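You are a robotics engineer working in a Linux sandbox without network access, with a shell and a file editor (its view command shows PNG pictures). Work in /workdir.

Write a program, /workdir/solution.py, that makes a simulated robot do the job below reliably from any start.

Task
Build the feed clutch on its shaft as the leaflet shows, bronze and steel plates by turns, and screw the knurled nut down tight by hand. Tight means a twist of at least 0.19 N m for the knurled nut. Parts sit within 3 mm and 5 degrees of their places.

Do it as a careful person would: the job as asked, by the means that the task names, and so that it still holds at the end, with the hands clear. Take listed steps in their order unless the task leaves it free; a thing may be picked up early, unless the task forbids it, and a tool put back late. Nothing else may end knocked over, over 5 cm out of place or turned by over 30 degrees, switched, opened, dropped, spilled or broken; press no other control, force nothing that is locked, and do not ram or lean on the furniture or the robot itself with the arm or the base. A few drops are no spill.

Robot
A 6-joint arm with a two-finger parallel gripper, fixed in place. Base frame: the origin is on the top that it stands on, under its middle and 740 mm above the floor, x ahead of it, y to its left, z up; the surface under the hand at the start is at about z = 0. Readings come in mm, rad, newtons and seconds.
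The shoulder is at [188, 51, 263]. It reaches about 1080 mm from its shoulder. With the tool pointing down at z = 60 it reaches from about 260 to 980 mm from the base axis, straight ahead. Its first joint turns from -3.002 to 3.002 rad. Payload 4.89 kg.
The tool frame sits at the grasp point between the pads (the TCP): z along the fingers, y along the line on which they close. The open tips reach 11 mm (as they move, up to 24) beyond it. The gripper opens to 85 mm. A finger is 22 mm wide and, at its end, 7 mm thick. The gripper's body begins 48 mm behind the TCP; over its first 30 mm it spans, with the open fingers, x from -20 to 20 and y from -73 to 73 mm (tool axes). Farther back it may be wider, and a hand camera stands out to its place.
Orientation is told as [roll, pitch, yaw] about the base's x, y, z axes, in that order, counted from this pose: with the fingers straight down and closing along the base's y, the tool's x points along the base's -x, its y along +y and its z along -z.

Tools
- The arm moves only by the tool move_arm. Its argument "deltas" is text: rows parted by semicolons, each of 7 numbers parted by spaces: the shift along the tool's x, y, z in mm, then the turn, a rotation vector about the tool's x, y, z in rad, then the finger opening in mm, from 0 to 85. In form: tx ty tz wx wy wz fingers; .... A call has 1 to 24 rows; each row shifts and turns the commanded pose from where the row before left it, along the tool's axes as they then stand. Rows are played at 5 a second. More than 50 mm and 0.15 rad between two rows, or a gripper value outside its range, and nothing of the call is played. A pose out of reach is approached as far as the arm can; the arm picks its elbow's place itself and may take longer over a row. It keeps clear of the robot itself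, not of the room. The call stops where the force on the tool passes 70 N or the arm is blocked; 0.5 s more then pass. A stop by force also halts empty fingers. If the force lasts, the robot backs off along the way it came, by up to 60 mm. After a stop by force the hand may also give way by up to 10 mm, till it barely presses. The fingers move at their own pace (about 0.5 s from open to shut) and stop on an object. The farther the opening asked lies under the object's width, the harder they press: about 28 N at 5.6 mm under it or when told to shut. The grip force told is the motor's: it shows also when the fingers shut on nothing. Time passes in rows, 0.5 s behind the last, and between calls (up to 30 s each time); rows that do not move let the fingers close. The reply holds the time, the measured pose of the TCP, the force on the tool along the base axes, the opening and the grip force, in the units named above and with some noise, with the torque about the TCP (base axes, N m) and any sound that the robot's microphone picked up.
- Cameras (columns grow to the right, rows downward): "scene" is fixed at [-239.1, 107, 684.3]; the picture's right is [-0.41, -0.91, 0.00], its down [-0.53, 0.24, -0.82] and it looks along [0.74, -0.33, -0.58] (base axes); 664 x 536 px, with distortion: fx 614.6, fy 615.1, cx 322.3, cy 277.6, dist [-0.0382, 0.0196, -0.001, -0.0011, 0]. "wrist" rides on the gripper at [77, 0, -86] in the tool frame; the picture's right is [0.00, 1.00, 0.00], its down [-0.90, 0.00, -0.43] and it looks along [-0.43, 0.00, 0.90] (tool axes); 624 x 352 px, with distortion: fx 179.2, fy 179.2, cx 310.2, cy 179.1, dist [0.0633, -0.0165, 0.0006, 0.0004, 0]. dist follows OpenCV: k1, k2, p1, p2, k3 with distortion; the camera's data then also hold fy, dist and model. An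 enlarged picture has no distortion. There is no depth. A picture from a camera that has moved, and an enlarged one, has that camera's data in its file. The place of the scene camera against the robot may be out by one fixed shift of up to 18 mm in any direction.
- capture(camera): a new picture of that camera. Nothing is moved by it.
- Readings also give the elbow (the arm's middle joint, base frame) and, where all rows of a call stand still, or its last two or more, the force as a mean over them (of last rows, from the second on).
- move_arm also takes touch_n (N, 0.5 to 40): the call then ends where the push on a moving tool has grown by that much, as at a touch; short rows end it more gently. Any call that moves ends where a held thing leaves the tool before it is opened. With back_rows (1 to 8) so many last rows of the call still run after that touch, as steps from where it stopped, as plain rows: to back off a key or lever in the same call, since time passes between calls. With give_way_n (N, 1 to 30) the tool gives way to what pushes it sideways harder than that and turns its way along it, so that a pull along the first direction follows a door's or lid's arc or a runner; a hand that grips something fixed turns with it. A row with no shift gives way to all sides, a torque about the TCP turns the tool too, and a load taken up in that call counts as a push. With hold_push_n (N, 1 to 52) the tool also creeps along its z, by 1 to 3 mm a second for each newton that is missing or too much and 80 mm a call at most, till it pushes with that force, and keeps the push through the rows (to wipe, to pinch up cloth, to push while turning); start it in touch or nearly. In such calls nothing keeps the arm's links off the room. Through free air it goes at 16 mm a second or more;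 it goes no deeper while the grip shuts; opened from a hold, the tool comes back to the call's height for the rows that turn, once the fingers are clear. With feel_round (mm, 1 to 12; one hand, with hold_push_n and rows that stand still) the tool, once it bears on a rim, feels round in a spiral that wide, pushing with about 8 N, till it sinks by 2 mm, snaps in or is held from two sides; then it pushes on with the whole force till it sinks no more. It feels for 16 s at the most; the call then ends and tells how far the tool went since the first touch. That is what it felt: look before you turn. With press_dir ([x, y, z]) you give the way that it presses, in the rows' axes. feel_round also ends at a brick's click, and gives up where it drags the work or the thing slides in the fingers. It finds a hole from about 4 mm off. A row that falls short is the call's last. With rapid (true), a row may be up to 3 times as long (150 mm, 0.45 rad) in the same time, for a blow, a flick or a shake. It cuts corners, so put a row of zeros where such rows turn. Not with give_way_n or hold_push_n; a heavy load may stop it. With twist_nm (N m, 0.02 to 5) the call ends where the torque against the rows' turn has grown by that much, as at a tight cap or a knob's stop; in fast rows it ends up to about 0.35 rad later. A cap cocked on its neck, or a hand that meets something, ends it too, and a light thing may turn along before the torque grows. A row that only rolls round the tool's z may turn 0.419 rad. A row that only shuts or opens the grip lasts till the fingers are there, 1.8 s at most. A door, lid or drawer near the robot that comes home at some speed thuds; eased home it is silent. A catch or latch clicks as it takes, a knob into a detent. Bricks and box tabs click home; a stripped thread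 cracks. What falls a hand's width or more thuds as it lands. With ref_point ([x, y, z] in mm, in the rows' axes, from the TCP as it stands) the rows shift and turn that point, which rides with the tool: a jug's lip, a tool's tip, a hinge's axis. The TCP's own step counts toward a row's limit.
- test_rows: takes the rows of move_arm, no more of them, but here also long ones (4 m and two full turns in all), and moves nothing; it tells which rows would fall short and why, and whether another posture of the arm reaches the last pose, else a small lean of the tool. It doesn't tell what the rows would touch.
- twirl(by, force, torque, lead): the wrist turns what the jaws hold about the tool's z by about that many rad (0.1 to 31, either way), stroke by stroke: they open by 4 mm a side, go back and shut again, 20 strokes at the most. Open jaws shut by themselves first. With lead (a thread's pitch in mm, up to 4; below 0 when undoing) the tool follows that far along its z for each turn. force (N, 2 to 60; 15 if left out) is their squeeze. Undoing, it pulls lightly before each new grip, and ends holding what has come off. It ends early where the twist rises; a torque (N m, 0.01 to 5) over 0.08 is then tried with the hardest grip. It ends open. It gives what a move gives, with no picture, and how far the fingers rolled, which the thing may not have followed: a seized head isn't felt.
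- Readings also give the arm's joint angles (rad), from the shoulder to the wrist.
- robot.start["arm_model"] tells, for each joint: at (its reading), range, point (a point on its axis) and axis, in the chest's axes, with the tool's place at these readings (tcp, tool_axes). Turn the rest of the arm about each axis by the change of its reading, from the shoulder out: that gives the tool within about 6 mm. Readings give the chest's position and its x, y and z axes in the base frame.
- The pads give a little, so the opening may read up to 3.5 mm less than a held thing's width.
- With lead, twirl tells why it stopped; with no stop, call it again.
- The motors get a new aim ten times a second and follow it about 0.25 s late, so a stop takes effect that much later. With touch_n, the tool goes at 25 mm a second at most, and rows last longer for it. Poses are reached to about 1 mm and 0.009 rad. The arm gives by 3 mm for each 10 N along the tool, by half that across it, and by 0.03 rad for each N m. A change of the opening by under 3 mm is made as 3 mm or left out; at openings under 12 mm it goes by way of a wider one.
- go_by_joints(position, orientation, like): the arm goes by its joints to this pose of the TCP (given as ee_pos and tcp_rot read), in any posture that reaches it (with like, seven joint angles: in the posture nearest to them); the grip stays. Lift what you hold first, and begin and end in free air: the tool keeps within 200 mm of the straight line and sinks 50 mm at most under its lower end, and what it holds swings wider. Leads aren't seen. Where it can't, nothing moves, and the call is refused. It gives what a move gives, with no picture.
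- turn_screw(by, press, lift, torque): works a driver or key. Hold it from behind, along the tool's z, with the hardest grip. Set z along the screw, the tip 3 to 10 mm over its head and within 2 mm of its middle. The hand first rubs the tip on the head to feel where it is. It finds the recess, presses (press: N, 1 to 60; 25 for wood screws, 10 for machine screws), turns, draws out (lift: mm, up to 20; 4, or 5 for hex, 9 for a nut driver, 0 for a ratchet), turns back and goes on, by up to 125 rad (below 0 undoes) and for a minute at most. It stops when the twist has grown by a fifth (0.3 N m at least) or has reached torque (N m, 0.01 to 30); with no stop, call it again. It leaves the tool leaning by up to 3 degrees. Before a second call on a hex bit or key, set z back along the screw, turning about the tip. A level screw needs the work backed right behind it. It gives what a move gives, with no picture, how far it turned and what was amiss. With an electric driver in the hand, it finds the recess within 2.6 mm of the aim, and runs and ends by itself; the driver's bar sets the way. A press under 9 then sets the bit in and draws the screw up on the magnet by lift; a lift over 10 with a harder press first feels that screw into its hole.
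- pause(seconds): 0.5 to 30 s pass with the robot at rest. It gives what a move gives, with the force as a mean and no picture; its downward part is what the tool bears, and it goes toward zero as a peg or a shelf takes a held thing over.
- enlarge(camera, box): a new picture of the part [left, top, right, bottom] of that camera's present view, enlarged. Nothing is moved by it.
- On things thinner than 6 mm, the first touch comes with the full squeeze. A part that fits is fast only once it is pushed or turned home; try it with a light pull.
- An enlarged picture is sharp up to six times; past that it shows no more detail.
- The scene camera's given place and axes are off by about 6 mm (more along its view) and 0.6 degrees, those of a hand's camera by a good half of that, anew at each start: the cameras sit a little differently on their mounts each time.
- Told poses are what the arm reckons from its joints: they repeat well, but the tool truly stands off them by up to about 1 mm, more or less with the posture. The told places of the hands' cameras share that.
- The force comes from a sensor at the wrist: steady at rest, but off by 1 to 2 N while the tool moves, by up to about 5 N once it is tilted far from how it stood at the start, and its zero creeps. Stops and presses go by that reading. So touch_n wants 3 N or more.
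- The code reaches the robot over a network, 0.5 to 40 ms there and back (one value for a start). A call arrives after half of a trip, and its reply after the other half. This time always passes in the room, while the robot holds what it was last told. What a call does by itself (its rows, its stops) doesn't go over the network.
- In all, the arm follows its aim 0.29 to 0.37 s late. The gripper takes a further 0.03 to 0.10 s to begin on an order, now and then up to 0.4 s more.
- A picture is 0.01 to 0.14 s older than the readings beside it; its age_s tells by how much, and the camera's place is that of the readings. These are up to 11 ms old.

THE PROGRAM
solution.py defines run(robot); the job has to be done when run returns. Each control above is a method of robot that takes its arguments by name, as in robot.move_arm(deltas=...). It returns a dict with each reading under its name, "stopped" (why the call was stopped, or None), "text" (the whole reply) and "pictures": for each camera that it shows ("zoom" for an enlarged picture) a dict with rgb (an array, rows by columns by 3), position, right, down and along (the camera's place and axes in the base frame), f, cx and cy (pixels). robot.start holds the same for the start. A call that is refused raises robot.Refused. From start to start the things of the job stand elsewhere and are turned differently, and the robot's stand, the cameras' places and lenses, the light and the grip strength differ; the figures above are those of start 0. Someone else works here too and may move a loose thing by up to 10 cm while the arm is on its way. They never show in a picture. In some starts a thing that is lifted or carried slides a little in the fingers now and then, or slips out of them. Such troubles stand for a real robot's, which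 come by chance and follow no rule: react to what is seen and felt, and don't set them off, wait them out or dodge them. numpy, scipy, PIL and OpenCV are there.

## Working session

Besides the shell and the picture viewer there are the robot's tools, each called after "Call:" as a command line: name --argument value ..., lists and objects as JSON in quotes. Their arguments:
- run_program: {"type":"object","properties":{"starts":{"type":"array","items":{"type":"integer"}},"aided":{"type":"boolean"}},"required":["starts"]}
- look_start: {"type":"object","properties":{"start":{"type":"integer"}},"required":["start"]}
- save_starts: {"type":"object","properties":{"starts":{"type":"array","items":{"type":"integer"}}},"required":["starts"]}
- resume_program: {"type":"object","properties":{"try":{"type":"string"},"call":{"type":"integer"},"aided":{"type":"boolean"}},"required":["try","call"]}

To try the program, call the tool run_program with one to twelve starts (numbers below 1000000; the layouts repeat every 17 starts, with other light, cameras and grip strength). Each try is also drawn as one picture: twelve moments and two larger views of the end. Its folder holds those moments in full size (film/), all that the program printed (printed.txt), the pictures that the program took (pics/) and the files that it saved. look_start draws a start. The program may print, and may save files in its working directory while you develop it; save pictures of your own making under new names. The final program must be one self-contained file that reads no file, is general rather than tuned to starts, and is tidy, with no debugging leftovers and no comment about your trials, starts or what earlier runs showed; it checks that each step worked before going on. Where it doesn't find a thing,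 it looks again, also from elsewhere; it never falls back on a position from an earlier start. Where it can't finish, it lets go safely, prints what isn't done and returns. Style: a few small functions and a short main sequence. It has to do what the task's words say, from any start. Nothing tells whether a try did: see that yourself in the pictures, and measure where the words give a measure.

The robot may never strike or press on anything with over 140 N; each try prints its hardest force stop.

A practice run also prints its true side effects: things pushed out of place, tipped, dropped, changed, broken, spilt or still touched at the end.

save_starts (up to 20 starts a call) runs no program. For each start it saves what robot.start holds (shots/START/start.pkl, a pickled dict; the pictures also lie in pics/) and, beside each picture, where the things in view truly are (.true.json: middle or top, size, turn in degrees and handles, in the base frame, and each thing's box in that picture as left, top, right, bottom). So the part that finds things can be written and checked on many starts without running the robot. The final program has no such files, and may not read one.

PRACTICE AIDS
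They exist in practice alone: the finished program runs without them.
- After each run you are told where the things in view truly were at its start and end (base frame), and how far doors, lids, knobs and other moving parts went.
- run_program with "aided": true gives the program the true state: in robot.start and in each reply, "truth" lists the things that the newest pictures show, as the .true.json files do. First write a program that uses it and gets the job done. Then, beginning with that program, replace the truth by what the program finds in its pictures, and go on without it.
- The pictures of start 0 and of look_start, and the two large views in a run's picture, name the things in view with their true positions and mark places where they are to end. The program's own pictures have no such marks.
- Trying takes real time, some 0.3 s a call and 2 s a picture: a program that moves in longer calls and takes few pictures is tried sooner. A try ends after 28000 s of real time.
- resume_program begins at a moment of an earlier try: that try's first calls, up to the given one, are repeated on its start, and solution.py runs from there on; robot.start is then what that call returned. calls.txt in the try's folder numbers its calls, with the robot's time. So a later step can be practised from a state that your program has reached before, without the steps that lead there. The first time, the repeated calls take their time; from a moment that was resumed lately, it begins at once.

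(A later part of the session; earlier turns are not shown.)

```bash
cd /workdir && ls && wc -l src/* *.py && cat build.sh && cat src/a_geometry.py src/b_shapes.py
```

```text
__pycache__
build.sh
dev.py
dev_head.py
devtools.py
dims.py
lib.py
m_probe.py
m_survey.py
m_try.py
mont.py
my
pics
runs
shots
show.py
solution.py
src
start0
t1.py
t10.py
t11.py
t12.py
t13.py
t14.py
t15.py
t16.py
t17.py
t2.py
t3.py
t4.py
t5.py
t6.py
t7.py
t8.py
t9.py
    81 src/a_geometry.py
   145 src/b_shapes.py
   136 src/c_vision.py
   243 src/d_arm.py
   111 src/e_plan.py
   114 src/f_bench.py
   135 src/g_survey.py
   166 src/h_handling.py
    33 dev.py
    40 dev_head.py
    21 devtools.py
    31 dims.py
    38 lib.py
    13 m_probe.py
    27 m_survey.py
    14 m_try.py
    11 mont.py
    17 show.py
  1185 solution.py
    27 t1.py
    17 t10.py
    24 t11.py
     9 t12.py
    14 t13.py
     8 t14.py
    20 t15.py
     5 t16.py
     9 t17.py
    29 t2.py
    30 t3.py
    13 t4.py
    19 t5.py
    18 t6.py
     9 t7.py
    26 t8.py
    21 t9.py
  2859 total
#!/bin/bash
# build.sh main.py -> solution.py
cd /workdir; cat src/[a-y]_*.py "$@" > solution.py; python3 -m py_compile solution.py
"""Builds the feed clutch on its shaft and screws the knurled nut down tight.

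Every part is found with the wrist camera by fitting its edges, measured again
in the fingers, threaded on the shaft under a force limit and checked on its
seat. Lengths are in mm, angles in rad, poses are 4x4 matrices in the base frame.
"""
from collections import Counter
from dataclasses import dataclass
from itertools import product

import cv2
import numpy as np
from numpy.linalg import inv, norm
from scipy.optimize import least_squares
from scipy.spatial.transform import Rotation

cv2.setNumThreads(1)

DEG = np.pi / 180
UP = np.array([0.0, 0.0, 1.0])


class Setback(Exception):
    """A step did not work and may be tried again."""


# ------------------------------------------------------------------ geometry

def pose(place=(0, 0, 0), turn=(0, 0, 0)):
    matrix = np.eye(4)
    matrix[:3, :3] = cv2.Rodrigues(np.array(turn, float))[0]
    matrix[:3, 3] = place
    return matrix


def spin(angle):
    return pose(turn=(0, 0, angle))


def raised(frame, height):
    return pose((0, 0, height)) @ frame


def carry(frame, points):
    return np.asarray(points) @ frame[:3, :3].T + frame[:3, 3]


def turn_of(frame):
    return Rotation.from_matrix(frame[:3, :3]).as_rotvec()


def tilt_of(frame):
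    return np.arccos(np.clip(frame[2, 2], -1, 1))


def yaw_of(frame):
    return np.arctan2(frame[1, 0] - frame[0, 1], frame[0, 0] + frame[1, 1])


def upright(frame):
    return pose(frame[:3, 3], (0, 0, yaw_of(frame)))


def nudged(frame, change):
    """The frame shifted, and turned about its own origin, in the outer axes."""
    return pose(frame[:3, 3] + change[:3], change[3:]) @ pose(-frame[:3, 3]) @ frame


def unit(vectors):
    return vectors / np.maximum(norm(vectors, axis=-1, keepdims=True), 1e-9)


def apart(a, b):
    """The level distance between two points."""
    return norm((a - b)[..., :2], axis=-1)


def heading(angle):
    return np.array([np.cos(angle), np.sin(angle), 0.0])


# -------------------------------------------------------------------- shapes

def arc(radius, start, end):
    angles = np.linspace(start, end, int(abs(end - start) / (6 * DEG)) + 2)
    return radius * np.stack([np.cos(angles), np.sin(angles)], 1)


def circle(radius):
    return arc(radius, 0, 2 * np.pi)[:-1]


def rotated(outline, angle):
    return outline @ spin(angle)[:2, :2].T


def toothed(radius, tip, width, count):
    half, pitch = np.arcsin(width / 2 / radius), 2 * np.pi / count
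    piece = np.vstack([[(tip, -width / 2), (tip, width / 2)], arc(radius, half, pitch - half)])
    return np.vstack([rotated(piece, i * pitch) for i in range(count)])


def flatted(radius, across):
    half = np.arccos(across / 2 / radius)
    return np.vstack([arc(radius, half, np.pi - half), arc(radius, np.pi + half, 2 * np.pi - half)])


def sector(inner, outer, start, end):
    return np.vstack([arc(outer, start, end), arc(inner, end, start)])


def oblong(length, width, corner):
    middles = [(1, 1), (-1, 1), (-1, -1), (1, -1)] * np.array([length / 2 - corner, width / 2 - corner])
    return np.vstack([m + arc(corner, i * np.pi / 2, (i + 1) * np.pi / 2)[::3] for i, m in enumerate(middles)])


class Shape:
    """A solid made of upright prisms, each given as (foot, top, outline[, hole])."""

    CELL = 0.5

    def __init__(self, *prisms, creases=True):
        self.creases = creases
        self.height = max(prism[1] for prism in prisms)
        self.radius = max(norm(prism[2], axis=1).max() for prism in prisms)
        self.corner = np.array([-self.radius, -self.radius, 0.0]) - 2 * self.CELL
        side = int(2 * self.radius / self.CELL) + 5
        self.solid = np.zeros((side, side, int(self.height / self.CELL) + 5), bool)
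        self.walls = []
        for foot, top, outline, *hole in prisms:
            face = np.zeros((side, side), np.uint8)
            loops = [((loop - self.corner[:2]) / self.CELL)[:, ::-1] for loop in (outline, *hole)]
            cv2.fillPoly(face, [np.int32(loop * 16) for loop in loops], 1, shift=4)
            core = cv2.erode(face, np.ones((3, 3))) > 0
            self.solid[core, int(foot / self.CELL) + 3:int(top / self.CELL) + 2] = True
            self.walls += [(foot, top, *self._spread(loop)) for loop in (outline, *(h[::-1] for h in hole))]
        self.rims = np.vstack([np.c_[xy, np.full(len(xy), z)] for *heights, xy, _ in self.walls for z in heights])
        self.ends = [(self._wall_ends(xy, normal, top + 1), self._wall_ends(xy, normal, foot - 1))
                     for foot, top, xy, normal in self.walls]

    @staticmethod
    def _spread(loop):
        """Evenly spaced points round a loop, and the outward normal at each."""
        closed = np.vstack([loop, loop[:1]])
        sides = np.diff(closed, axis=0)
        run = np.r_[0, np.cumsum(norm(sides, axis=1))]
        count = int(np.clip(run[-1] / 1.3, 30, 140))
        at = (np.arange(count) + 0.5) * run[-1] / count
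        points = np.stack([np.interp(at, run, closed[:, i]) for i in (0, 1)], 1)
        return points, unit(sides[np.searchsorted(run, at) - 1]) @ [[0, -1], [1, 0]]

    def _wall_ends(self, xy, normal, z):
        """Where a wall does not simply go on as the wall of the prism at height z."""
        within, beyond = (self.contains(np.c_[xy + d * normal, np.full(len(xy), z)]) for d in (-1.3, 0.6))
        return ~within | beyond

    def contains(self, points):
        cells = np.clip((points - self.corner) / self.CELL + 0.5, 0, np.array(self.solid.shape) - 1).astype(int)
        return self.solid[cells[..., 0], cells[..., 1], cells[..., 2]]

    def edges(self, eye):
        """Points on the edges that face an eye in the shape's frame, and their directions."""
        points, along = [], []
        for (foot, top, xy, normal), ends in zip(self.walls, self.ends):
            facing = ((eye[:2] - xy) * normal).sum(1) > 0
            tangent = np.c_[-normal[:, 1], normal[:, 0], np.zeros(len(xy))]
            for z, open_face, real in zip((top, foot), (eye[2] > top, eye[2] < foot), ends):
                shown = real & ((facing | open_face) if self.creases else (facing != open_face))
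                points.append(np.c_[xy[shown], np.full(shown.sum(), z)])
                along.append(tangent[shown])
            flanks = np.where(facing[:, None], xy, np.roll(xy, 1, 0))[facing != np.roll(facing, 1)]
            for flank, z in product(flanks, np.arange(foot + 2, top - 1, 2.0)):
                points.append([[*flank, z]])
                along.append([UP])
        return np.vstack(points), np.vstack(along)


SHAFT_SEAT, SHAFT_TOP = 32.0, 134.0
DOUBLE_D = flatted(8.3, 13.7)
RING = Shape((0.5, 3.5, circle(17), circle(8.25)), creases=False)
DRUM = Shape((0, 10, circle(29), circle(8.3)),
             *[(foot, top, rotated(wall, i * np.pi / 2)) for i in range(4) for foot, top, wall in
               [(10, 44.5, sector(26.3, 30.9, 20 * DEG, 70 * DEG)), (44.5, 47, sector(28.4, 30.9, 24 * DEG, 66 * DEG))]])
HUB = Shape((0, 3, circle(25)), (3, 37.5, toothed(12, 15, 5, 6), DOUBLE_D), (37.5, 42, circle(12), DOUBLE_D))
BRONZE = Shape((0, 4, toothed(25.6, 30.45, 15, 4), circle(15.8)))
STEEL = Shape((0, 3, circle(25), toothed(12.4, 15.4, 6.4, 6)))
PRESSURE = Shape((0, 10.5, circle(24.6), circle(8.3)), (10.5, 13, circle(22), circle(8.3)))
SPRING = Shape((1.6, 21.4, circle(15.6), circle(9.6)), creases=False)
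COLLAR = Shape((0.5, 4.5, circle(17), circle(6.25)), creases=False)
NUT = Shape((0, 14, circle(17.9), circle(6.2)))
STAND = Shape((0, 12, oblong(120, 84, 6)), (12, 26, circle(22)), (26, 29, circle(10)), (29, 32, circle(12)),
              *[(12, 13.5, circle(7.2) + xy) for xy in product((-48, 48), (-30, 30))],
              (32, 112, flatted(8, 13)), (112, 130.5, circle(5.6)), (130.5, SHAFT_TOP, circle(4.9)))


BOARD = Shape((0, 14, oblong(280, 260, 6)))


@dataclass(eq=False)
class Kind:
    """What is known of one kind of part beforehand."""
    name: str
    shape: Shape
    rise: float                     # how much higher the next part sits
    width: float                    # between the fingers
    grips: tuple                    # (height of the grip on the part, length of finger beyond it), best first
    lean: float = 1.0               # degrees that the hand may lean while it sets the part on the shaft
    ways: range = range(0, 360, 15)  # directions in which the fingers may close on it
    folds: int = 0                  # it looks the same so many times in a turn; 0 if round
    tint: tuple = (0.03, 0.03)      # red over green and green over blue, against the grey bench
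    light: tuple = (-0.3, 9)        # range of its lightness, likewise
    plain: float = 0.4              # how plainly it shows on what it lies on, at the least


THRUST_RING = Kind("thrust ring", RING, 4, 34, ((2, 4), (2, 1.4)), 40, tint=(0.23, 0.70), light=(-0.7, 9))
CLUTCH_DRUM = Kind("clutch drum", DRUM, 10, 61, ((36, 10), (40, 7)), 40, range(45, 360, 90), 4, light=(-9, -0.35))
SPLINED_HUB = Kind("splined hub", HUB, 3, 30, ((31, 6),), 1, range(0, 360, 30), 2, plain=0.22)
BRONZE_PLATE = Kind("bronze plate", BRONZE, 4, 61, ((2, 4), (2, 1.4)), 25, range(0, 360, 90), 4, (0.44, 0.67), (-0.7, 9))
STEEL_PLATE = Kind("steel plate", STEEL, 3, 50, ((1.5, 2.5), (1.5, 0.9)), folds=6, plain=0.3)
PRESSURE_PLATE = Kind("pressure plate", PRESSURE, 13, 49, ((6, 3),), light=(-9, -0.2), plain=0.45)
CLUTCH_SPRING = Kind("clutch spring", SPRING, 23, 31, ((13, 8), (16, 6), (19, 4)), 40,
                     tint=(0.23, 1.0), light=(-1.2, 9), plain=0.25)
SPRING_COLLAR = Kind("spring collar", COLLAR, 5, 34, ((2.5, 2.5), (2.5, 1.8)), plain=0.45)
KNURLED_NUT = Kind("knurled nut", NUT, 14, 35, ((7, 4.5), (10, 3.5), (11.5, 2)), light=(-9, -0.2))
ORDER = [THRUST_RING, CLUTCH_DRUM, SPLINED_HUB, *[BRONZE_PLATE, STEEL_PLATE] * 4, BRONZE_PLATE,
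         PRESSURE_PLATE, CLUTCH_SPRING, SPRING_COLLAR, KNURLED_NUT]
```

```bash
cd /workdir && cat src/c_vision.py src/d_arm.py
```

```text
# -------------------------------------------------------------------- vision

CAMERA = pose((77, 0, -86), (0, -25.5 * DEG, 0)) @ spin(np.pi / 2)
SIGHT_STEPS = np.r_[0.9:8:0.9, 8:60:2.0, 60:130:5.0]


class View:
    """An undistorted picture. `blockers` tell which points lie in things that may hide others."""

    def __init__(self, picture, mount_error=np.eye(4), blockers=()):
        axes = np.stack([picture["right"], picture["down"], picture["along"]], 1)
        self.told = pose(picture["position"], Rotation.from_matrix(axes).as_rotvec())
        self.camera = self.told @ mount_error
        self.focal, self.centre = picture["f"], np.array([picture["cx"], picture["cy"]])
        self.rgb = np.float32(picture["rgb"])
        self.size = np.array(self.rgb.shape[1::-1])
        self.blockers = list(blockers)
        smooth = np.log(cv2.GaussianBlur(self.rgb, (0, 0), 1.1) + 16)
        self.slopes = [cv2.Sobel(smooth, -1, *order, scale=1 / 8) for order in ((1, 0), (0, 1))]
        self.faint = max(0.02, 4 * np.median(norm(self.slopes[0], axis=2)))
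        for slope in self.slopes:
            slope[:4] = slope[-4:] = slope[:, :4] = slope[:, -4:] = 0
        self.directional = None

    def project(self, points, camera=None):
        local = carry(inv(self.camera if camera is None else camera), points)
        return self.centre + self.focal * local[..., :2] / np.maximum(local[..., 2:], 10)

    def pixels_per_mm(self, point):
        return self.focal / max(carry(inv(self.camera), point)[2], 50)

    @staticmethod
    def sample(image, pixels):
        return cv2.remap(image, np.float32(pixels), None, cv2.INTER_LINEAR)

    def shows(self, shape, frame, points):
        """Which of the shape's points have nothing in front of them."""
        eye = carry(inv(frame), self.camera[:3, 3])
        rays = points[:, None] + SIGHT_STEPS[:, None] * unit(eye - points)[:, None]
        hidden = shape.contains(rays)
        for blocker in self.blockers:
            hidden |= blocker(carry(frame, rays))
        return ~hidden.any(1)

    def outline(self, shape, frame):
        """The shape's visible edge points, their pixels and their normals in the picture."""
        points, along = shape.edges(carry(inv(frame), self.camera[:3, 3]))
        pixels = self.project(carry(frame, points))
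        step = self.project(carry(frame, points + along)) - pixels
        keep = self.shows(shape, frame, points) & (norm(step, axis=1) > 0.25 * self.pixels_per_mm(frame[:3, 3]))
        return points[keep], pixels[keep], unit(step[keep]) @ [[0, -1], [1, 0]]

    def contrast(self, slope_x, slope_y, normal_x, normal_y):
        across = norm(slope_x * normal_x + slope_y * normal_y, axis=-1)
        return np.maximum(across - norm(slope_x * normal_y - slope_y * normal_x, axis=-1), 0)

    def match(self, shape, frame, reach):
        """For each edge point the nearest clear edge within `reach` mm: point, pixel, normal, weight."""
        points, pixels, normals = self.outline(shape, frame)
        if len(points) < 10:
            return points, pixels, normals, np.zeros(len(points))
        span = max(2.0, reach * self.pixels_per_mm(frame[:3, 3]))
        offsets = np.linspace(-span, span, 2 * int(2 * span) + 1)
        line = pixels[:, None] + offsets[:, None] * normals[:, None]
        power = self.contrast(*(self.sample(s, line) for s in self.slopes), *normals.T[:, :, None, None])
        before, middle, after = power[:, :-2], power[:, 1:-1], power[:, 2:]
        weight = (middle > before) * (middle >= after) * middle ** 2 / (middle ** 2 + self.faint ** 2)
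        best = np.arange(len(points)), (weight * np.sqrt(middle) * np.exp(-(offsets[1:-1] / span) ** 2)).argmax(1)
        vertex = (after - before)[best] / np.maximum(2 * (2 * middle - before - after)[best], 1e-9)
        shift = offsets[1:-1][best[1]] + np.clip(vertex, -1, 1) * (offsets[1] - offsets[0])
        return points, pixels + shift[:, None] * normals, normals, weight[best]

    def slide(self, shape, frame, reach):
        """Shifts the shape across the picture to where its edges fit best: (score, frame)."""
        if self.directional is None:
            powers = [self.contrast(*self.slopes, *np.float32(heading(i * np.pi / 8)[:2])) for i in range(8)]
            powers = [cv2.dilate(p ** 2 / (p ** 2 + np.float32(self.faint) ** 2), np.ones((3, 3))) for p in powers]
            self.directional = np.stack([cv2.GaussianBlur(p, (0, 0), 1.6) for p in powers])
        _, pixels, normals = self.outline(shape, frame)
        if len(pixels) < 20:
            return 0.0, frame
        every = len(pixels) // 130 + 1
        bins = np.int32(np.round(np.arctan2(normals[::every, 1], normals[::every, 0]) * 8 / np.pi)) % 8
        scale = self.pixels_per_mm(frame[:3, 3])
        steps = np.arange(-int(reach * scale / 3), int(reach * scale / 3) + 1) * 3
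        columns, rows = (np.clip(np.int32(np.round(pixels[::every, i]))[:, None] + steps, 0, self.size[i] - 1)
                         for i in (0, 1))
        scores = self.directional[bins[:, None, None], rows[:, :, None], columns[:, None, :]].mean(0)
        row, column = np.unravel_index(scores.argmax(), scores.shape)
        target = self.project(frame[:3, 3]) + (steps[column], steps[row])
        ray = self.camera[:3, :3] @ np.r_[(target - self.centre) / self.focal, 1]
        moved = frame.copy()
        moved[:3, 3] = self.camera[:3, 3] + ray * (frame[2, 3] - self.camera[2, 3]) / ray[2]
        return scores.max(), moved

    def misfit(self, matches, frame, camera=None):
        """Distances in pixels between the projected edge points and the edges matched to them."""
        points, pixels, normals, _ = matches
        return ((self.project(carry(frame, points), camera) - pixels) * normals).sum(1)


def refine(shape, frame, views, slack, reaches=(2.0, 1.2, 0.7, 0.5)):
    """Fits the shape's pose to the edges in the views: (share of edges that fit, frame).

    `slack` holds how far each of the three shifts and turns is expected to be off.
    """
    start, change, slack = frame, np.zeros(6), np.asarray(slack, float)
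    probes = np.diag([0.01] * 3 + [0.0005] * 3)
    for reach in reaches:
        matches = [view.match(shape, frame, reach) for view in views]
        weight = np.concatenate([m[3] for m in matches])
        if len(weight) < 20:
            return 0.0, start
        scales = [view.pixels_per_mm(frame[:3, 3]) for view in views]

        def misses(trial):
            return np.concatenate([v.misfit(m, nudged(start, trial)) / s for v, m, s in zip(views, matches, scales)])

        miss = misses(change)
        slope = np.stack([(misses(change + probe) - miss) / probe.sum() for probe in probes], 1)
        step = np.zeros(6)
        for _ in range(6):
            trust = weight / (1 + ((miss + slope @ step) / (0.35 * reach)) ** 2) ** 2 / reach ** 2
            step = -np.linalg.solve(slope.T * trust @ slope + np.diag(slack ** -2),
                                    slope.T * trust @ miss + change / slack ** 2)
        change = change + step
        frame = nudged(start, change)
    return float(np.mean(weight * np.exp(-((miss + slope @ step) / 0.5) ** 2))), frame


def search(shape, guesses, views, reach, slack, keep=4):
    """The best fit that can be reached from any of the guessed poses."""
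    slid = sorted((views[0].slide(shape, guess, reach) for guess in guesses), key=lambda fit: -fit[0])
    return max((refine(shape, frame, views, slack) for _, frame in slid[:keep]), key=lambda fit: fit[0])


# ------------------------------------------------------ the arm and its room

AXIS = np.array([60.0, 0.0, 0.0])
MAST = np.array([-55.0, -165.0, 0.0])
SHOULDER_Z, UPPER_ARM, FOREARM = 263.0, 425.0, 392.0
WRIST_ASIDE, WRIST_LINK, TOOL_LENGTH = 134.0, 100.0, 242.0
TOOL_DOWN = pose(turn=(0, np.pi, 0))


def tip_reach(opening):
    """How far the fingertips stand beyond the TCP."""
    return np.interp(opening, (0, 20, 35, 50, 60, 70, 85), (23.9, 24.2, 23.1, 20.9, 18.9, 16.4, 11.1))


def hand_balls(opening):
    """Balls (x, y, z, radius in the tool frame) that fill out fingers, gripper, camera and flange."""
    pad, tip = opening / 2, tip_reach(opening)
    half = [(x, pad + 3.5, tip - 3.5, 3.5) for x in (-8, 0, 8)]
    half += [(x, pad + 6, tip - back, 6) for x in (-5.5, 5.5) for back in (12, 22, 32)]
    half += [(x, pad + out, tip - 50, 12) for x in (-7, 7) for out in (8, 21)]
    half += [(0, 0.6 * pad + 34, -62, 17), (0, 48, -84, 18), (0, 20, -70, 21), (0, 22, -110, 18),
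             (-47, 12, -90, 16), (-47, 12, -108, 16), (82, 9, -92, 19)]
    middle = [(x, 0, -59, 11) for x in (-9, 0, 9)] + [(-21, 0, -110, 18), (21, 0, -110, 18), (52, 0, -110, 10)]
    middle += [(0, 0, z, 45) for z in (-140, -175, -210, -245, -265)]
    return np.vstack([half, np.multiply(half, (1, -1, 1, 1)), middle])


def in_fingers(tool, opening):
    """A test for points that lie in the fingers or in the gripper's body."""
    def test(points):
        x, y, z = np.moveaxis(np.abs(carry(inv(tool), points) - (0, 0, tip_reach(opening) - 200)), -1, 0)
        fingers = (y > opening / 2 - 1) & (y < opening / 2 + 16) & (x < 12.5) & (z < 201)
        return fingers | (y < 75) & (x < 21) & (z < 162) & ((y > opening / 2 - 8) | (z < 135))
    return test


def bearing_of(place):
    return np.arctan2(place[1] - AXIS[1], place[0] - AXIS[0])


def wrist_axes(places, z_axes):
    """For tool places and directions: the wrist's middle, and the arm's forward, side and wrist-link axes."""
    wrist = places - TOOL_LENGTH * z_axes
    x, y, _ = (wrist - AXIS).T
    bearing = np.arctan2(y, x) - np.arcsin(np.minimum(WRIST_ASIDE / np.hypot(x, y), 1))
    forward = np.stack([np.cos(bearing), np.sin(bearing), 0 * bearing], 1)
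    side = np.cross(UP, forward)
    return wrist, forward, side, unit(np.cross(z_axes, side))


def roll_of(tools):
    """The angle of the last joint at these tool poses."""
    link = wrist_axes(tools[:, :3, 3], tools[:, :3, 2])[3]
    x_axes = tools[:, :3, 0]
    return np.arctan2((x_axes * np.cross(link, tools[:, :3, 2])).sum(1), -(x_axes * link).sum(1))


def tools_at(places, z_axes, rolls):
    link = wrist_axes(places, z_axes)[3]
    x_axes = np.sin(rolls)[:, None] * np.cross(link, z_axes) - np.cos(rolls)[:, None] * link
    tools = np.tile(np.eye(4), (len(places), 1, 1))
    tools[:, :3] = np.stack([x_axes, np.cross(z_axes, x_axes), z_axes, places], 2)
    return tools


def posture(tools):
    """For tool poses: how far within reach each is, and balls that fill out wrist and forearm."""
    wrist, forward, side, link = wrist_axes(tools[:, :3, 3], tools[:, :3, 2])
    knee = wrist - WRIST_LINK * link
    out, up = ((knee - AXIS) * forward).sum(1), knee[:, 2] - SHOULDER_Z
    span = np.hypot(out, up)
    bend = np.clip((span ** 2 + UPPER_ARM ** 2 - FOREARM ** 2) / (2 * span * UPPER_ARM), -1, 1)
    lift = np.arctan2(up, out) + np.arccos(bend)
    elbow = AXIS + SHOULDER_Z * UP + UPPER_ARM * (np.cos(lift)[:, None] * forward + np.sin(lift)[:, None] * UP)
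    end = knee - WRIST_ASIDE * side
    centres = [wrist - d * link for d in (50, 100, 125)] + [knee - d * side for d in (50, 90, 134, 160)]
    centres += [end + share * (elbow - end) for share in (0.12, 0.25, 0.4, 0.55, 0.7, 0.85, 1)]
    centres = np.stack(centres, 1)
    spare = np.minimum.reduce([UPPER_ARM + FOREARM - 4 - span, span - 155, out - 110,
                               apart(centres, MAST).min(1) - 92, 200 * (3.0 - np.abs(roll_of(tools))),
                               200 * (0.85 - np.abs((side * tools[:, :3, 2]).sum(1)))])
    return spare, np.concatenate([centres, np.full(centres.shape[:2] + (1,), 46.0)], 2)


@dataclass
class Block:
    """An obstacle: a box about its frame's origin, its upright corners rounded by `rounding`."""
    frame: np.ndarray
    half: tuple
    rounding: float = 0.0
    margin: float = 0.0

    def distance(self, points, level=False):
        """How far the points lie outside it, or with `level` outside its ground plan."""
        def outside(a, b):
            return np.hypot(np.maximum(a, 0), np.maximum(b, 0)) + np.minimum(np.maximum(a, b), 0)

        x, y, z = np.moveaxis(np.abs(carry(inv(self.frame), points)) - self.half, -1, 0)
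        beside = outside(x, y) - self.rounding
        return (beside if level else outside(beside, z)) - self.margin

    def contains(self, points):
        return self.distance(points) < -self.margin


def post(frame, radius, height, margin=0.0):
    return Block(frame @ pose((0, 0, height / 2)), (0, 0, height / 2), radius, margin)


TABLE = Block(pose((0, 0, -500)), (3000, 3000, 500))
ROBOT_FOOT = [Block(pose((-50, -50, 85)), (200, 162, 16), margin=4), post(pose(AXIS), 80, 330)]


def clearance(tools, balls, blocks):
    """For each tool pose the least gap between the blocks and the arm with these balls on its tool."""
    spare, arm = posture(tools)
    centres = np.einsum("nij,kj->nki", tools[:, :3, :3], balls[:, :3]) + tools[:, None, :3, 3]
    centres = np.concatenate([centres, arm[..., :3]], 1)
    radii = np.r_[balls[:, 3], arm[0, :, 3]]
    gaps = np.min([(block.distance(centres) - radii).min(1) for block in blocks], 0)
    return np.where(spare < 0, spare - 100, gaps)


def straight(start, goal, step=45.0):
    """Poses along a straight line, the goal included."""
    shift, turn = goal[:3, 3] - start[:3, 3], turn_of(goal @ inv(start))
    count = int(max(norm(shift) / step, norm(turn) / 0.14)) + 1
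    return [nudged(start, np.r_[shift, turn] * (i + 1) / count) for i in range(count)]


def swing(start, goal):
    """Poses along a curve round the robot that keeps the last joint within its range."""
    ends = np.stack([start, goal])
    x, y, z = (ends[:, :3, 3] - AXIS).T
    states = np.c_[np.hypot(x, y), np.arctan2(y, x), z, roll_of(ends), ends[:, :3, 2]]
    for count in range(1, 200):
        radius, bearing, z, roll, *z_axes = np.linspace(*states, count + 1).T
        places = AXIS + np.stack([radius * np.cos(bearing), radius * np.sin(bearing), z], 1)
        tools = tools_at(places, unit(np.stack(z_axes, 1)), roll)
        steps = inv(tools[:-1]) @ tools[1:]
        turns = Rotation.from_matrix(steps[:, :3, :3]).magnitude()
        if norm(steps[:, :3, 3], axis=1).max() < 47 and turns.max() < 0.142:
            return list(tools[1:])
    raise Setback("there is no smooth way between two poses")


def looking_down(place, yaw):
    return pose(place, (0, 0, yaw)) @ TOOL_DOWN


def overhead(tool, height, least_radius=0):
    """The pose above this one, drawn in or out till it is in reach."""
    radius = max(apart(tool[:3, 3], AXIS), least_radius)
    radii = np.maximum(radius + np.array(sorted(range(-300, 200, 15), key=abs)), 180)
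    places = AXIS + radii[:, None] * heading(bearing_of(tool[:3, 3])) + max(height, tool[2, 3]) * UP
    tools = tools_at(places, np.tile(tool[:3, 2], (len(places), 1)), np.repeat(roll_of(tool[None]), len(places)))
    return tools[np.argmax(posture(tools)[0] > 3)]


class Arm:
    """Moves the tool by poses and keeps the latest readings."""

    def __init__(self, robot):
        self.robot = robot
        self.opening = 85.0
        self.mount_error = np.eye(4)
        self.note(robot.start)
        self.aim = self.tool

    def note(self, reply):
        self.reply = reply
        self.tool = pose(reply["ee_pos"], Rotation.from_euler("xyz", reply["tcp_rot"]).as_rotvec()) @ TOOL_DOWN
        self.gap = reply["finger_gap"]

    def play(self, tools, **options):
        """Goes through the poses; tells whether it got to the end without a stop."""
        for first in range(0, len(tools), 24):
            rows = []
            for tool in tools[first:first + 24]:
                step, self.aim = inv(self.aim) @ tool, tool
                rows.append(" ".join(f"{v:.5f}" for v in (*step[:3, 3], *turn_of(step), self.opening)))
            self.note(self.robot.move_arm(deltas="; ".join(rows), **options))
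            if self.reply["stopped"] or norm((self.tool - self.aim)[:3, 3]) > 6:
                self.aim = self.tool
                return False
        return True

    def line(self, goal, step=45.0, **options):
        return self.play(straight(self.aim, goal, step), **options)

    def settle(self, goal, within=0.45):
        """Takes out what is left of the arm's error at a goal in free air."""
        for _ in range(3):
            if norm((self.tool - goal)[:2, 3]) < within and abs((self.tool - goal)[2, 3]) < 2 * within:
                break
            self.aim = nudged(self.aim, np.r_[0.8 * (self.tool - self.aim)[:3, 3], 0, 0, 0])
            self.line(goal)

    def grip(self, opening):
        self.opening = float(np.clip(opening, 0, 85))
        self.play([self.aim])

    def route(self, goal, balls, blocks):
        """Poses that lead to the goal with room to spare, or None."""
        ends = clearance(np.stack([self.aim, goal]), balls, blocks)
        for radius, height in product((0, 420), (0, 120, 190, 260, 340, 420)):
            corners = [self.aim, overhead(self.aim, height, radius), overhead(goal, height, radius), goal]
            legs = [swing(a, b) for a, b in zip(corners, corners[1:]) if not np.allclose(a, b, atol=0.01)]
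            tools = [tool for leg in legs for tool in leg + leg[-1:]][:-1] or [goal]
            fine = np.array([t for a, b in zip([self.aim] + tools, tools) for t in straight(a, b, 16)])
            away = [norm(fine[:, :3, 3] - end[:3, 3], axis=1) for end in (self.aim, goal)]
            wanted = np.minimum.reduce([np.full(len(fine), 22.0)] + [e - 2 + 0.1 * a for e, a in zip(ends, away)])
            if (clearance(fine, balls, blocks) > wanted).all():
                return tools
        return None

    def travel(self, goal, blocks, load=np.empty((0, 4))):
        """Goes to the goal round the blocks. `load` holds balls that fill out what is in the fingers."""
        tools = self.route(goal, np.vstack([hand_balls(self.gap), hand_balls(self.opening), load]), blocks)
        if tools is None:
            raise Setback("there is no free way to the next pose")
        if not self.play(tools):
            raise Setback(f"the arm stopped on its way ({self.reply['stopped']})")

    def picture(self, box, blockers=()):
        zoom = self.robot.enlarge(camera="wrist", box=[int(round(v)) for v in box])["pictures"]["zoom"]
        return View(zoom, self.mount_error, [in_fingers(self.tool, self.gap), *blockers])

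    def panorama(self):
        """Two pictures that span the camera's view ahead of the fingers."""
        rows, columns = self.robot.start["pictures"]["wrist"]["rgb"].shape[:2]
        return [self.picture((left * columns, 0, (left + 0.58) * columns, 0.58 * rows)) for left in (0, 0.42)]

    def close_up(self, point, radius, blockers=()):
        """An enlarged picture of the ball with this radius about the point."""
        lens = self.robot.start["pictures"]["wrist"]
        rows, columns = lens["rgb"].shape[:2]
        x, y, z = carry(inv(self.tool @ CAMERA), point)
        half = np.clip(lens["f"] * radius * norm((x, y, z)) / z ** 2, rows / 12, rows / 2) * np.array([columns / rows, 1])
        middle = np.clip((lens["cx"] + lens["f"] * x / z, lens["cy"] + lens["f"] * y / z), half, (columns, rows) - half)
        return self.picture(np.r_[middle - half, middle + half], blockers)
```

```bash
cd /workdir && cat src/e_plan.py src/f_bench.py src/g_survey.py
```

```text
# ------------------------------------------------------ the bench from above

WOOD_TINT = np.array([0.21, 0.35])
BLUE_TINT = np.array([-0.61, -0.46])


def shades(rgb):
    """Lightness, red over green and green over blue, all as logarithms."""
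    red, green, blue = np.moveaxis(np.log(rgb + 8), -1, 0)
    return np.stack([(red + green + blue) / 3, red - green, green - blue], -1)


def likeness(colours, tint, spread):
    return np.exp(-(((colours[..., 1:] - tint) / spread) ** 2).sum(-1)).astype(np.float32)


class Plan:
    """A square grid on a level plane, on which pictures are seen as from straight above."""

    def __init__(self, centre, half, cell, z):
        steps = np.arange(-half, half + cell, cell)
        x, y = np.meshgrid(centre[0] + steps, centre[1] + steps)
        self.points, self.cell = np.stack([x, y, np.full(x.shape, z)], -1), cell

    def covered(self, view):
        pixels = view.project(self.points)
        return ((pixels > 1) & (pixels < view.size - 2)).all(-1)

    def paint(self, view, hidden=np.False_):
        """The view's shades with the grey bench as zero, and where it has any."""
        pixels, seen = view.project(self.points), self.covered(view) & ~hidden
        colours = shades(view.sample(cv2.GaussianBlur(view.rgb, (0, 0), 0.7), pixels))
        grey = seen & (np.abs(colours[..., 1] + colours[..., 2]) < 0.22)
        if grey.sum() < 100:
            return colours * 0, grey
        bench = np.r_[np.percentile(colours[grey, 0], 30), np.median(colours[grey, 1:], 0)]
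        return (colours - bench) * seen[..., None], seen

    def blend(self, views, feature):
        """A feature of the shades, averaged over the views with more weight on the nearer ones."""
        total, weights = 0, 1e-12
        for view in views:
            colours, seen = self.paint(view)
            weight = seen * (500 / norm(self.points - view.camera[:3, 3], axis=-1)) ** 4
            total, weights = total + weight * feature(colours), weights + weight
        return np.float32(total / weights)

    def kernel_axes(self, half, angle=0.0):
        steps = np.arange(-int(half / self.cell), int(half / self.cell) + 1) * self.cell
        return np.moveaxis(rotated(np.stack(np.meshgrid(steps, steps), -1), -angle), -1, 0)

    @staticmethod
    def stands_out(values, inside, around):
        return cv2.filter2D(values, -1, np.float32(inside / inside.sum() - around / around.sum()))

    def peaks(self, scores, least, apart):
        """The cells with the best scores, best first and some way apart."""
        scores, cells = scores.copy(), []
        while scores.max() > least and len(cells) < 20:
            cells.append(np.unravel_index(scores.argmax(), scores.shape))
            scores[norm(self.points - self.points[cells[-1]], axis=-1) < apart] = least
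        return cells

    def oblongs(self, values, length, width, least, open_back=False):
        """Frames of oblongs in which the values exceed those round them, and their scores."""
        angles = np.arange(0, 360 if open_back else 180, 3) * DEG
        scores = []
        for angle in angles:
            x, y = self.kernel_axes(np.hypot(length, width) / 2 + 35, angle)
            beyond = np.maximum(np.abs(x) - length / 2, np.abs(y) - width / 2)
            around = (beyond > 0) & (beyond < 25) & ((y < 0) | (not open_back))
            scores.append(self.stands_out(values, beyond <= 0, around))
        best, turn = np.max(scores, 0), angles[np.argmax(scores, 0)]
        return [(best[cell], pose((*self.points[cell][:2], 0), (0, 0, turn[cell])))
                for cell in self.peaks(best, least, max(length, width))]


def woody(colours):
    return likeness(colours, WOOD_TINT * 1.15, 0.25)


def stand_guesses(views):
    """Poses of blue plates, those amid wood and away from white paper first."""
    plan = Plan(AXIS, 1100, 6, 12)
    wood = cv2.GaussianBlur(plan.blend(views, woody), (0, 0), 200 / plan.cell)
    paper = cv2.blur(plan.blend(views, lambda colours: colours[..., 0] > 0.4), (25, 25))
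    blue = plan.blend(views, lambda colours: likeness(colours, BLUE_TINT, 0.4))
    return [frame for _, frame in plan.oblongs(blue * np.sqrt(wood / wood.max()) * (1 - paper), 120, 84, 0.1)]


def sightings(view, plan, kinds, hidden):
    """Patches that have the colour and size of a kind of part: (strength, kind, place)."""
    colours, seen = plan.paint(view, hidden)
    ground = cv2.medianBlur(np.uint8(np.clip(colours * 100 + 128, 0, 255)), int(60 / plan.cell) * 2 + 1) / 100 - 1.28
    odd = np.clip(norm((colours - ground) * (1, 2, 2), axis=-1) / 0.3 - 0.3, 0, 1) * seen
    light = np.float32(colours[..., 0])
    mottled = np.clip(np.abs(light - cv2.GaussianBlur(light, (0, 0), 4 / plan.cell)) / 0.08 - 0.3, 0, 1)
    mottled *= cv2.erode(np.uint8(seen & (np.abs(colours[..., 1] + colours[..., 2]) < 0.3)), np.ones((3, 3)))
    radii = np.hypot(*plan.kernel_axes(45))
    whole = cv2.erode(np.uint8(plan.covered(view)), np.uint8(radii < 25))
    found = []
    for kind in kinds:
        lit = (colours[..., 0] > kind.light[0]) & (colours[..., 0] < kind.light[1])
        values = np.float32(odd * lit * likeness(colours, kind.tint, 0.14 + 0.2 * kind.tint[1] ** 2))
        if kind is SPLINED_HUB:
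            values = np.float32(mottled)
        beyond = radii - kind.shape.radius
        scores = plan.stands_out(values, beyond < 0, (beyond > 3) & (beyond < 12)) * whole
        found += [(scores[cell], kind, plan.points[cell]) for cell in plan.peaks(scores, kind.plain, 45)]
    return found


@dataclass(eq=False)
class Part:
    kind: Kind
    frame: np.ndarray

    @property
    def middle(self):
        return carry(self.frame, UP * self.kind.shape.height / 2)

    def block(self, margin=3.0):
        return post(self.frame, self.kind.shape.radius, self.kind.shape.height, margin)

    def hides(self, points):
        return self.kind.shape.contains(carry(inv(self.frame), points))


def fit_part(kind, guesses, views, reach, slack, keep=4):
    """Fits a part to the views from guessed poses, trying all its turns: (score, frame)."""
    score, frame = search(kind.shape, guesses, views, reach, slack, keep)
    if kind.folds and score > 0.2:
        turns = np.arange(0, 2 * np.pi / kind.folds, 10 * DEG)
        score, frame = search(kind.shape, [frame @ spin(turn) for turn in turns], views, 3, slack, keep=3)
    return score, frame


class Bench:
    """What is known of the things on the bench."""

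    PEDESTAL = 24.0

    def __init__(self):
        self.stand = None
        self.boards, self.leaflet, self.pegs = [], [], []
        self.loose, self.stack = [], []

    def missing(self):
        """The parts that are neither on the shaft nor known to lie anywhere."""
        return Counter(ORDER[len(self.stack):]) - Counter(part.kind for part in self.loose)

    def seat(self):
        """Where the next part belongs."""
        return raised(self.stand, SHAFT_SEAT + sum(part.kind.rise for part in self.stack))

    def floors(self):
        plates = [Block(raised(board, 7), (134, 124, 7), 6) for board in self.boards]
        return plates + ([] if self.stand is None else [Block(raised(self.stand, 6), (54, 36, 6), 6)])

    def fixtures(self):
        return [*ROBOT_FOOT, *self.leaflet, *self.pegs]

    def shaft(self):
        if self.stand is None:
            return []
        bolts = [post(self.stand @ pose((x, y, 0)), 7, 19) for x, y in product((-48, 48), (-30, 30))]
        return [post(self.stand, 22, 27), post(self.stand, 8, SHAFT_TOP), *bolts]

    def obstacles(self, but=None, floors=True):
        parts = [part.block() for part in self.loose if part is not but] + [part.block(0) for part in self.stack]
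        return self.fixtures() + self.shaft() + parts + ([TABLE, *self.floors()] if floors else [])

    def supports(self, kind, place, doubt):
        """The heights on which a part may rest at a place that is known to within `doubt`."""
        gaps = [(floor.distance(place, level=True), 2 * floor.half[2]) for floor in self.floors()]
        heights = [top for gap, top in gaps if gap < doubt] + [0.0] * all(gap > -doubt for gap, _ in gaps)
        return heights + [self.PEDESTAL] * (kind.shape.height < 6 and BOARD.height in heights)

    def rested(self, kind, frame, eye, highest=False):
        """The pose shifted along the line of sight till the part rests on the nearest or the highest support."""
        if tilt_of(frame) < 8 * DEG:
            frame, lowest = upright(frame), frame[:3, 3]
        else:
            lowest, highest = min(carry(frame, kind.shape.rims), key=lambda point: point[2]), False
        drops = np.array(self.supports(kind, lowest, 4)) - lowest[2]
        sight = frame[:3, 3] - eye
        return pose(sight / sight[2] * (max(drops) if highest else min(drops, key=abs))) @ frame

    def postures(self, kind, place, toppled):
        """Poses in which a part may lie about a place: the flat ones and the leaning ones."""
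        shape = kind.shape
        turns = np.arange(0, 2 * np.pi / kind.folds, 12 * DEG)[:8] if kind.folds else [0]
        heights = self.supports(kind, place, 20)
        flat, leaning = [pose((*place[:2], z), (0, 0, turn)) for z in heights for turn in turns], []
        on_edge = any(abs(floor.distance(place, level=True)) < shape.radius + 15 for floor in self.floors())
        tilts = (15, 40, 65, 90, 180) if toppled else (22, 45) if on_edge and shape.height > 6 else ()
        for tilt, way, turn in product(tilts, range(0, 360, 30), turns[:3:2]):
            frame = pose(place, heading(way * DEG) * tilt * DEG) @ pose(-UP * shape.height / 2, (0, 0, turn))
            leaning.append(raised(frame, min(heights) - carry(frame, shape.rims)[:, 2].min()))
        return flat, leaning

    def locate(self, kind, place, view, toppled=False):
        """Fits a part of this kind to one view near a place: (score, part)."""
        flat, leaning = self.postures(kind, place, toppled)
        score, frame = fit_part(kind, flat, [view], 20, (9, 9, 9, 1e-4, 1e-4, 0.3))
        if leaning:
            other, tilted = fit_part(kind, leaning, [view], 20, (9, 9, 3, 0.2, 0.2, 0.3), keep=5)
            if other > score + 0.04 and 8 * DEG < tilt_of(tilted) < (np.pi if toppled else 62 * DEG):
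                score, frame = other, tilted
        return score, Part(kind, self.rested(kind, frame, view.camera[:3, 3], highest=True))

    def out_of_sight(self, points, eye):
        """Which points on the bench lie in or behind fixed things, or far from the job."""
        rays = points[..., None, :] + np.linspace(0, 0.7, 30)[:, None] * (eye - points)[..., None, :]
        hidden = np.min([block.distance(rays).min(-1) for block in (*ROBOT_FOOT, *self.leaflet)], 0) < 10
        near_job = np.min([floor.distance(points, level=True) for floor in self.floors()], 0) < 230
        return hidden | ~near_job | (apart(points, self.stand[:3, 3]) < 30)


def leaflet_blocks(edge):
    """The two leaves of the standing leaflet, from the frame of its lower front edge."""
    front = edge @ pose(turn=(60 * DEG, 0, 0)) @ pose((0, 158, -4))
    back = edge @ pose((0, 220, 0), (104 * DEG, 0, 0)) @ pose((0, 140, 0))
    return [Block(front, (211, 158, 4), margin=2), Block(back, (211, 140, 4), margin=10)]


# ------------------------------------------------------------ looking about

def visit(arm, bench, place, yaw):
    """Brings the open hand, pointing down, as near to the place as there is room for."""
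    shifts = sorted(product(range(-300, 301, 30), range(-300, 301, 30), (0, 70)), key=norm)
    for near in np.array_split(shifts, range(20, len(shifts), 100)):
        tools = np.stack([looking_down(place + shift, yaw) for shift in near])
        free = (clearance(tools, hand_balls(85), bench.obstacles()) > 25) & (posture(tools)[0] > 8)
        if free.any():
            arm.opening = 85.0
            return arm.travel(tools[free.argmax()], bench.obstacles())
    raise Setback("a place to look from is out of reach")


def find_stand(arm, bench):
    """Finds the blue plate with the shaft, going round the robot if the first pictures do not show it."""
    views = [View(picture) for picture in arm.robot.start["pictures"].values()]
    for bearing in (0, -50, 50, -100, 100, -150, 150):
        for guess in stand_guesses(views)[:2]:
            place = guess[:3, 3]
            if not 250 < apart(place, AXIS) < 900:
                continue
            visit(arm, bench, place + 400 * UP, bearing_of(place))
            view = arm.close_up(place + 50 * UP, 130)
            turned = [guess @ spin(turn) for turn in np.arange(0, np.pi, 8 * DEG)]
            score, frame = search(STAND, turned, [view], 50, (20, 20, 3, 0.01, 0.01, 0.2))
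            if score > 0.3:
                return upright(frame)
        visit(arm, bench, AXIS + 520 * heading(bearing * DEG) + 420 * UP, bearing * DEG)
        views = arm.panorama()
    raise Setback("the shaft is nowhere to be seen")


def calibrate(views, stand):
    """Fits the camera's seat on the hand and the stand's pose together: (mount error, stand)."""
    def unpack(values):
        return pose(values[:3], values[3:6]), pose((*values[6:8], 0), (0, 0, values[8]))

    def misses(values):
        error, frame = unpack(values)
        parts = [np.arctan(v.misfit(m, frame, v.told @ error)) * np.sqrt(m[3]) for v, m in zip(views, matches)]
        return np.concatenate([*parts, values[:3] / 3, values[3:6] / 0.007])

    frames = [search(STAND, [stand], [view], 14, (9, 9, 9, 0.02, 0.02, 0.1))[1] for view in views]
    values = np.r_[np.zeros(6), stand[:2, 3], yaw_of(stand)]
    for reach in (1.0, 1.0, 0.7):
        matches = [view.match(STAND, frame, reach) for view, frame in zip(views, frames)]
        values = least_squares(misses, values, x_scale=[1, 1, 1, 0.01, 0.01, 0.01, 1, 1, 0.01]).x
        error, stand = unpack(values)
        frames = [stand] * len(views)
        for view in views:
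            view.camera = view.told @ error
    return error, stand


def find_furniture(bench, views):
    """Finds the two parts boards and the leaflet."""
    centre = bench.stand[:3, 3]
    plan = Plan(centre, 640, 4, BOARD.height)
    boards = plan.oblongs(plan.blend(views, woody), 280, 260, 0.4)[:2]
    bench.boards = [refine(BOARD, board, views, (6, 6, 0.1, 0.001, 0.001, 0.05), (6, 4, 2))[1] for _, board in boards]
    plan = Plan(centre, 520, 4, 0)
    sheets = plan.oblongs(plan.blend(views, lambda c: np.clip(c[..., 0] / 0.5, 0, 1)), 420, 60, 0.5, open_back=True)
    sheets = [frame for _, frame in sheets if apart(frame[:3, 3], centre) < 400]
    if len(boards) < 2 or not sheets:
        raise Setback("the parts boards or the leaflet are not to be seen")
    bench.leaflet = leaflet_blocks(sheets[0] @ pose((0, -30, 0)))


def study_stand(arm, bench):
    """Looks at the stand from all sides and two heights, and learns the bench and the camera from that."""
    stand = find_stand(arm, bench)
    place, rolls = stand[:3, 3] * (1, 1, 0), np.array([-135, -45, 45, 135]) * DEG
    close, wide = [], []
    for yaw, aside in zip(bearing_of(place) + rolls, (-80, -80, 80, 80)):
        visit(arm, bench, place + 340 * UP + aside * heading(bearing_of(place) + np.pi / 2), yaw)
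        close.append(arm.close_up(place + 50 * UP, 100))
        wide += arm.panorama()
    arm.mount_error, bench.stand = calibrate(close, stand)
    for view in wide:
        view.camera = view.told @ arm.mount_error
    for view in wide:
        trace('wide', view)
    find_furniture(bench, wide)
    place = bench.stand[:3, 3]
    for yaw in bearing_of(place) + rolls[::-1]:
        visit(arm, bench, place + 170 * UP, yaw)
        close += [arm.close_up(place + 12 * UP, 75), arm.close_up(place + 110 * UP, 30)]
    arm.mount_error, bench.stand = calibrate(close, bench.stand)


def lookouts(bench):
    """Places and headings from which the bench is searched, first along the row of boards, then beside it."""
    first, second = (board[:3, 3] for board in bench.boards)
    row = unit((second - first) * (1, 1, 0))
    row *= np.sign(row @ (first + second - 2 * AXIS)) or 1
    for aside, turn in ((0, 0), (130, 0.6), (-130, -0.6)):
        for along in (-450, -150, 150, 450)[::-1 if aside > 0 else 1]:
            place = (first + second) / 2 + along * row + aside * np.cross(UP, row)
            yield np.r_[place[:2], 330], np.arctan2(row[1], row[0]) + turn


def identify(arm, bench, toppled):
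    """Adds the parts that show from where the tool is to those known on the bench."""
    seen = []
    for view in arm.panorama():
        plan = Plan(view.camera[:3, 3], 400, 2.5, 22)
        hidden = bench.out_of_sight(plan.points[::3, ::3], view.camera[:3, 3])
        seen += sightings(view, plan, set(bench.missing()), hidden.repeat(3, 0).repeat(3, 1)[:len(plan.points), :len(plan.points)])
    seen.sort(key=lambda sighting: -sighting[0])
    while seen:
        place = seen[0][2]
        here = {kind: at for _, kind, at in seen[::-1] if apart(at, place) < 25}
        seen = [sighting for sighting in seen if apart(sighting[2], place) >= 25]
        if here.keys().isdisjoint(bench.missing()) or any(apart(part.middle, place) < part.kind.shape.radius + 14
                                                          for part in bench.loose):
            continue
        view = arm.close_up(place, 55)
        fits = [bench.locate(kind, at, view, toppled) for kind, at in here.items()]
        trace('fit', view, here=here, fits=fits)
        score, part = max(fits, key=lambda fit: fit[0])
        if score > 0.3:
            bench.loose.append(part)


def survey(arm, bench, toppled=False):
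    """Finds all the parts that are not yet on the shaft."""
    bench.loose = []
    for place, yaw in lookouts(bench):
        visit(arm, bench, place, yaw)
        identify(arm, bench, toppled)
        if not bench.missing():
            return
```

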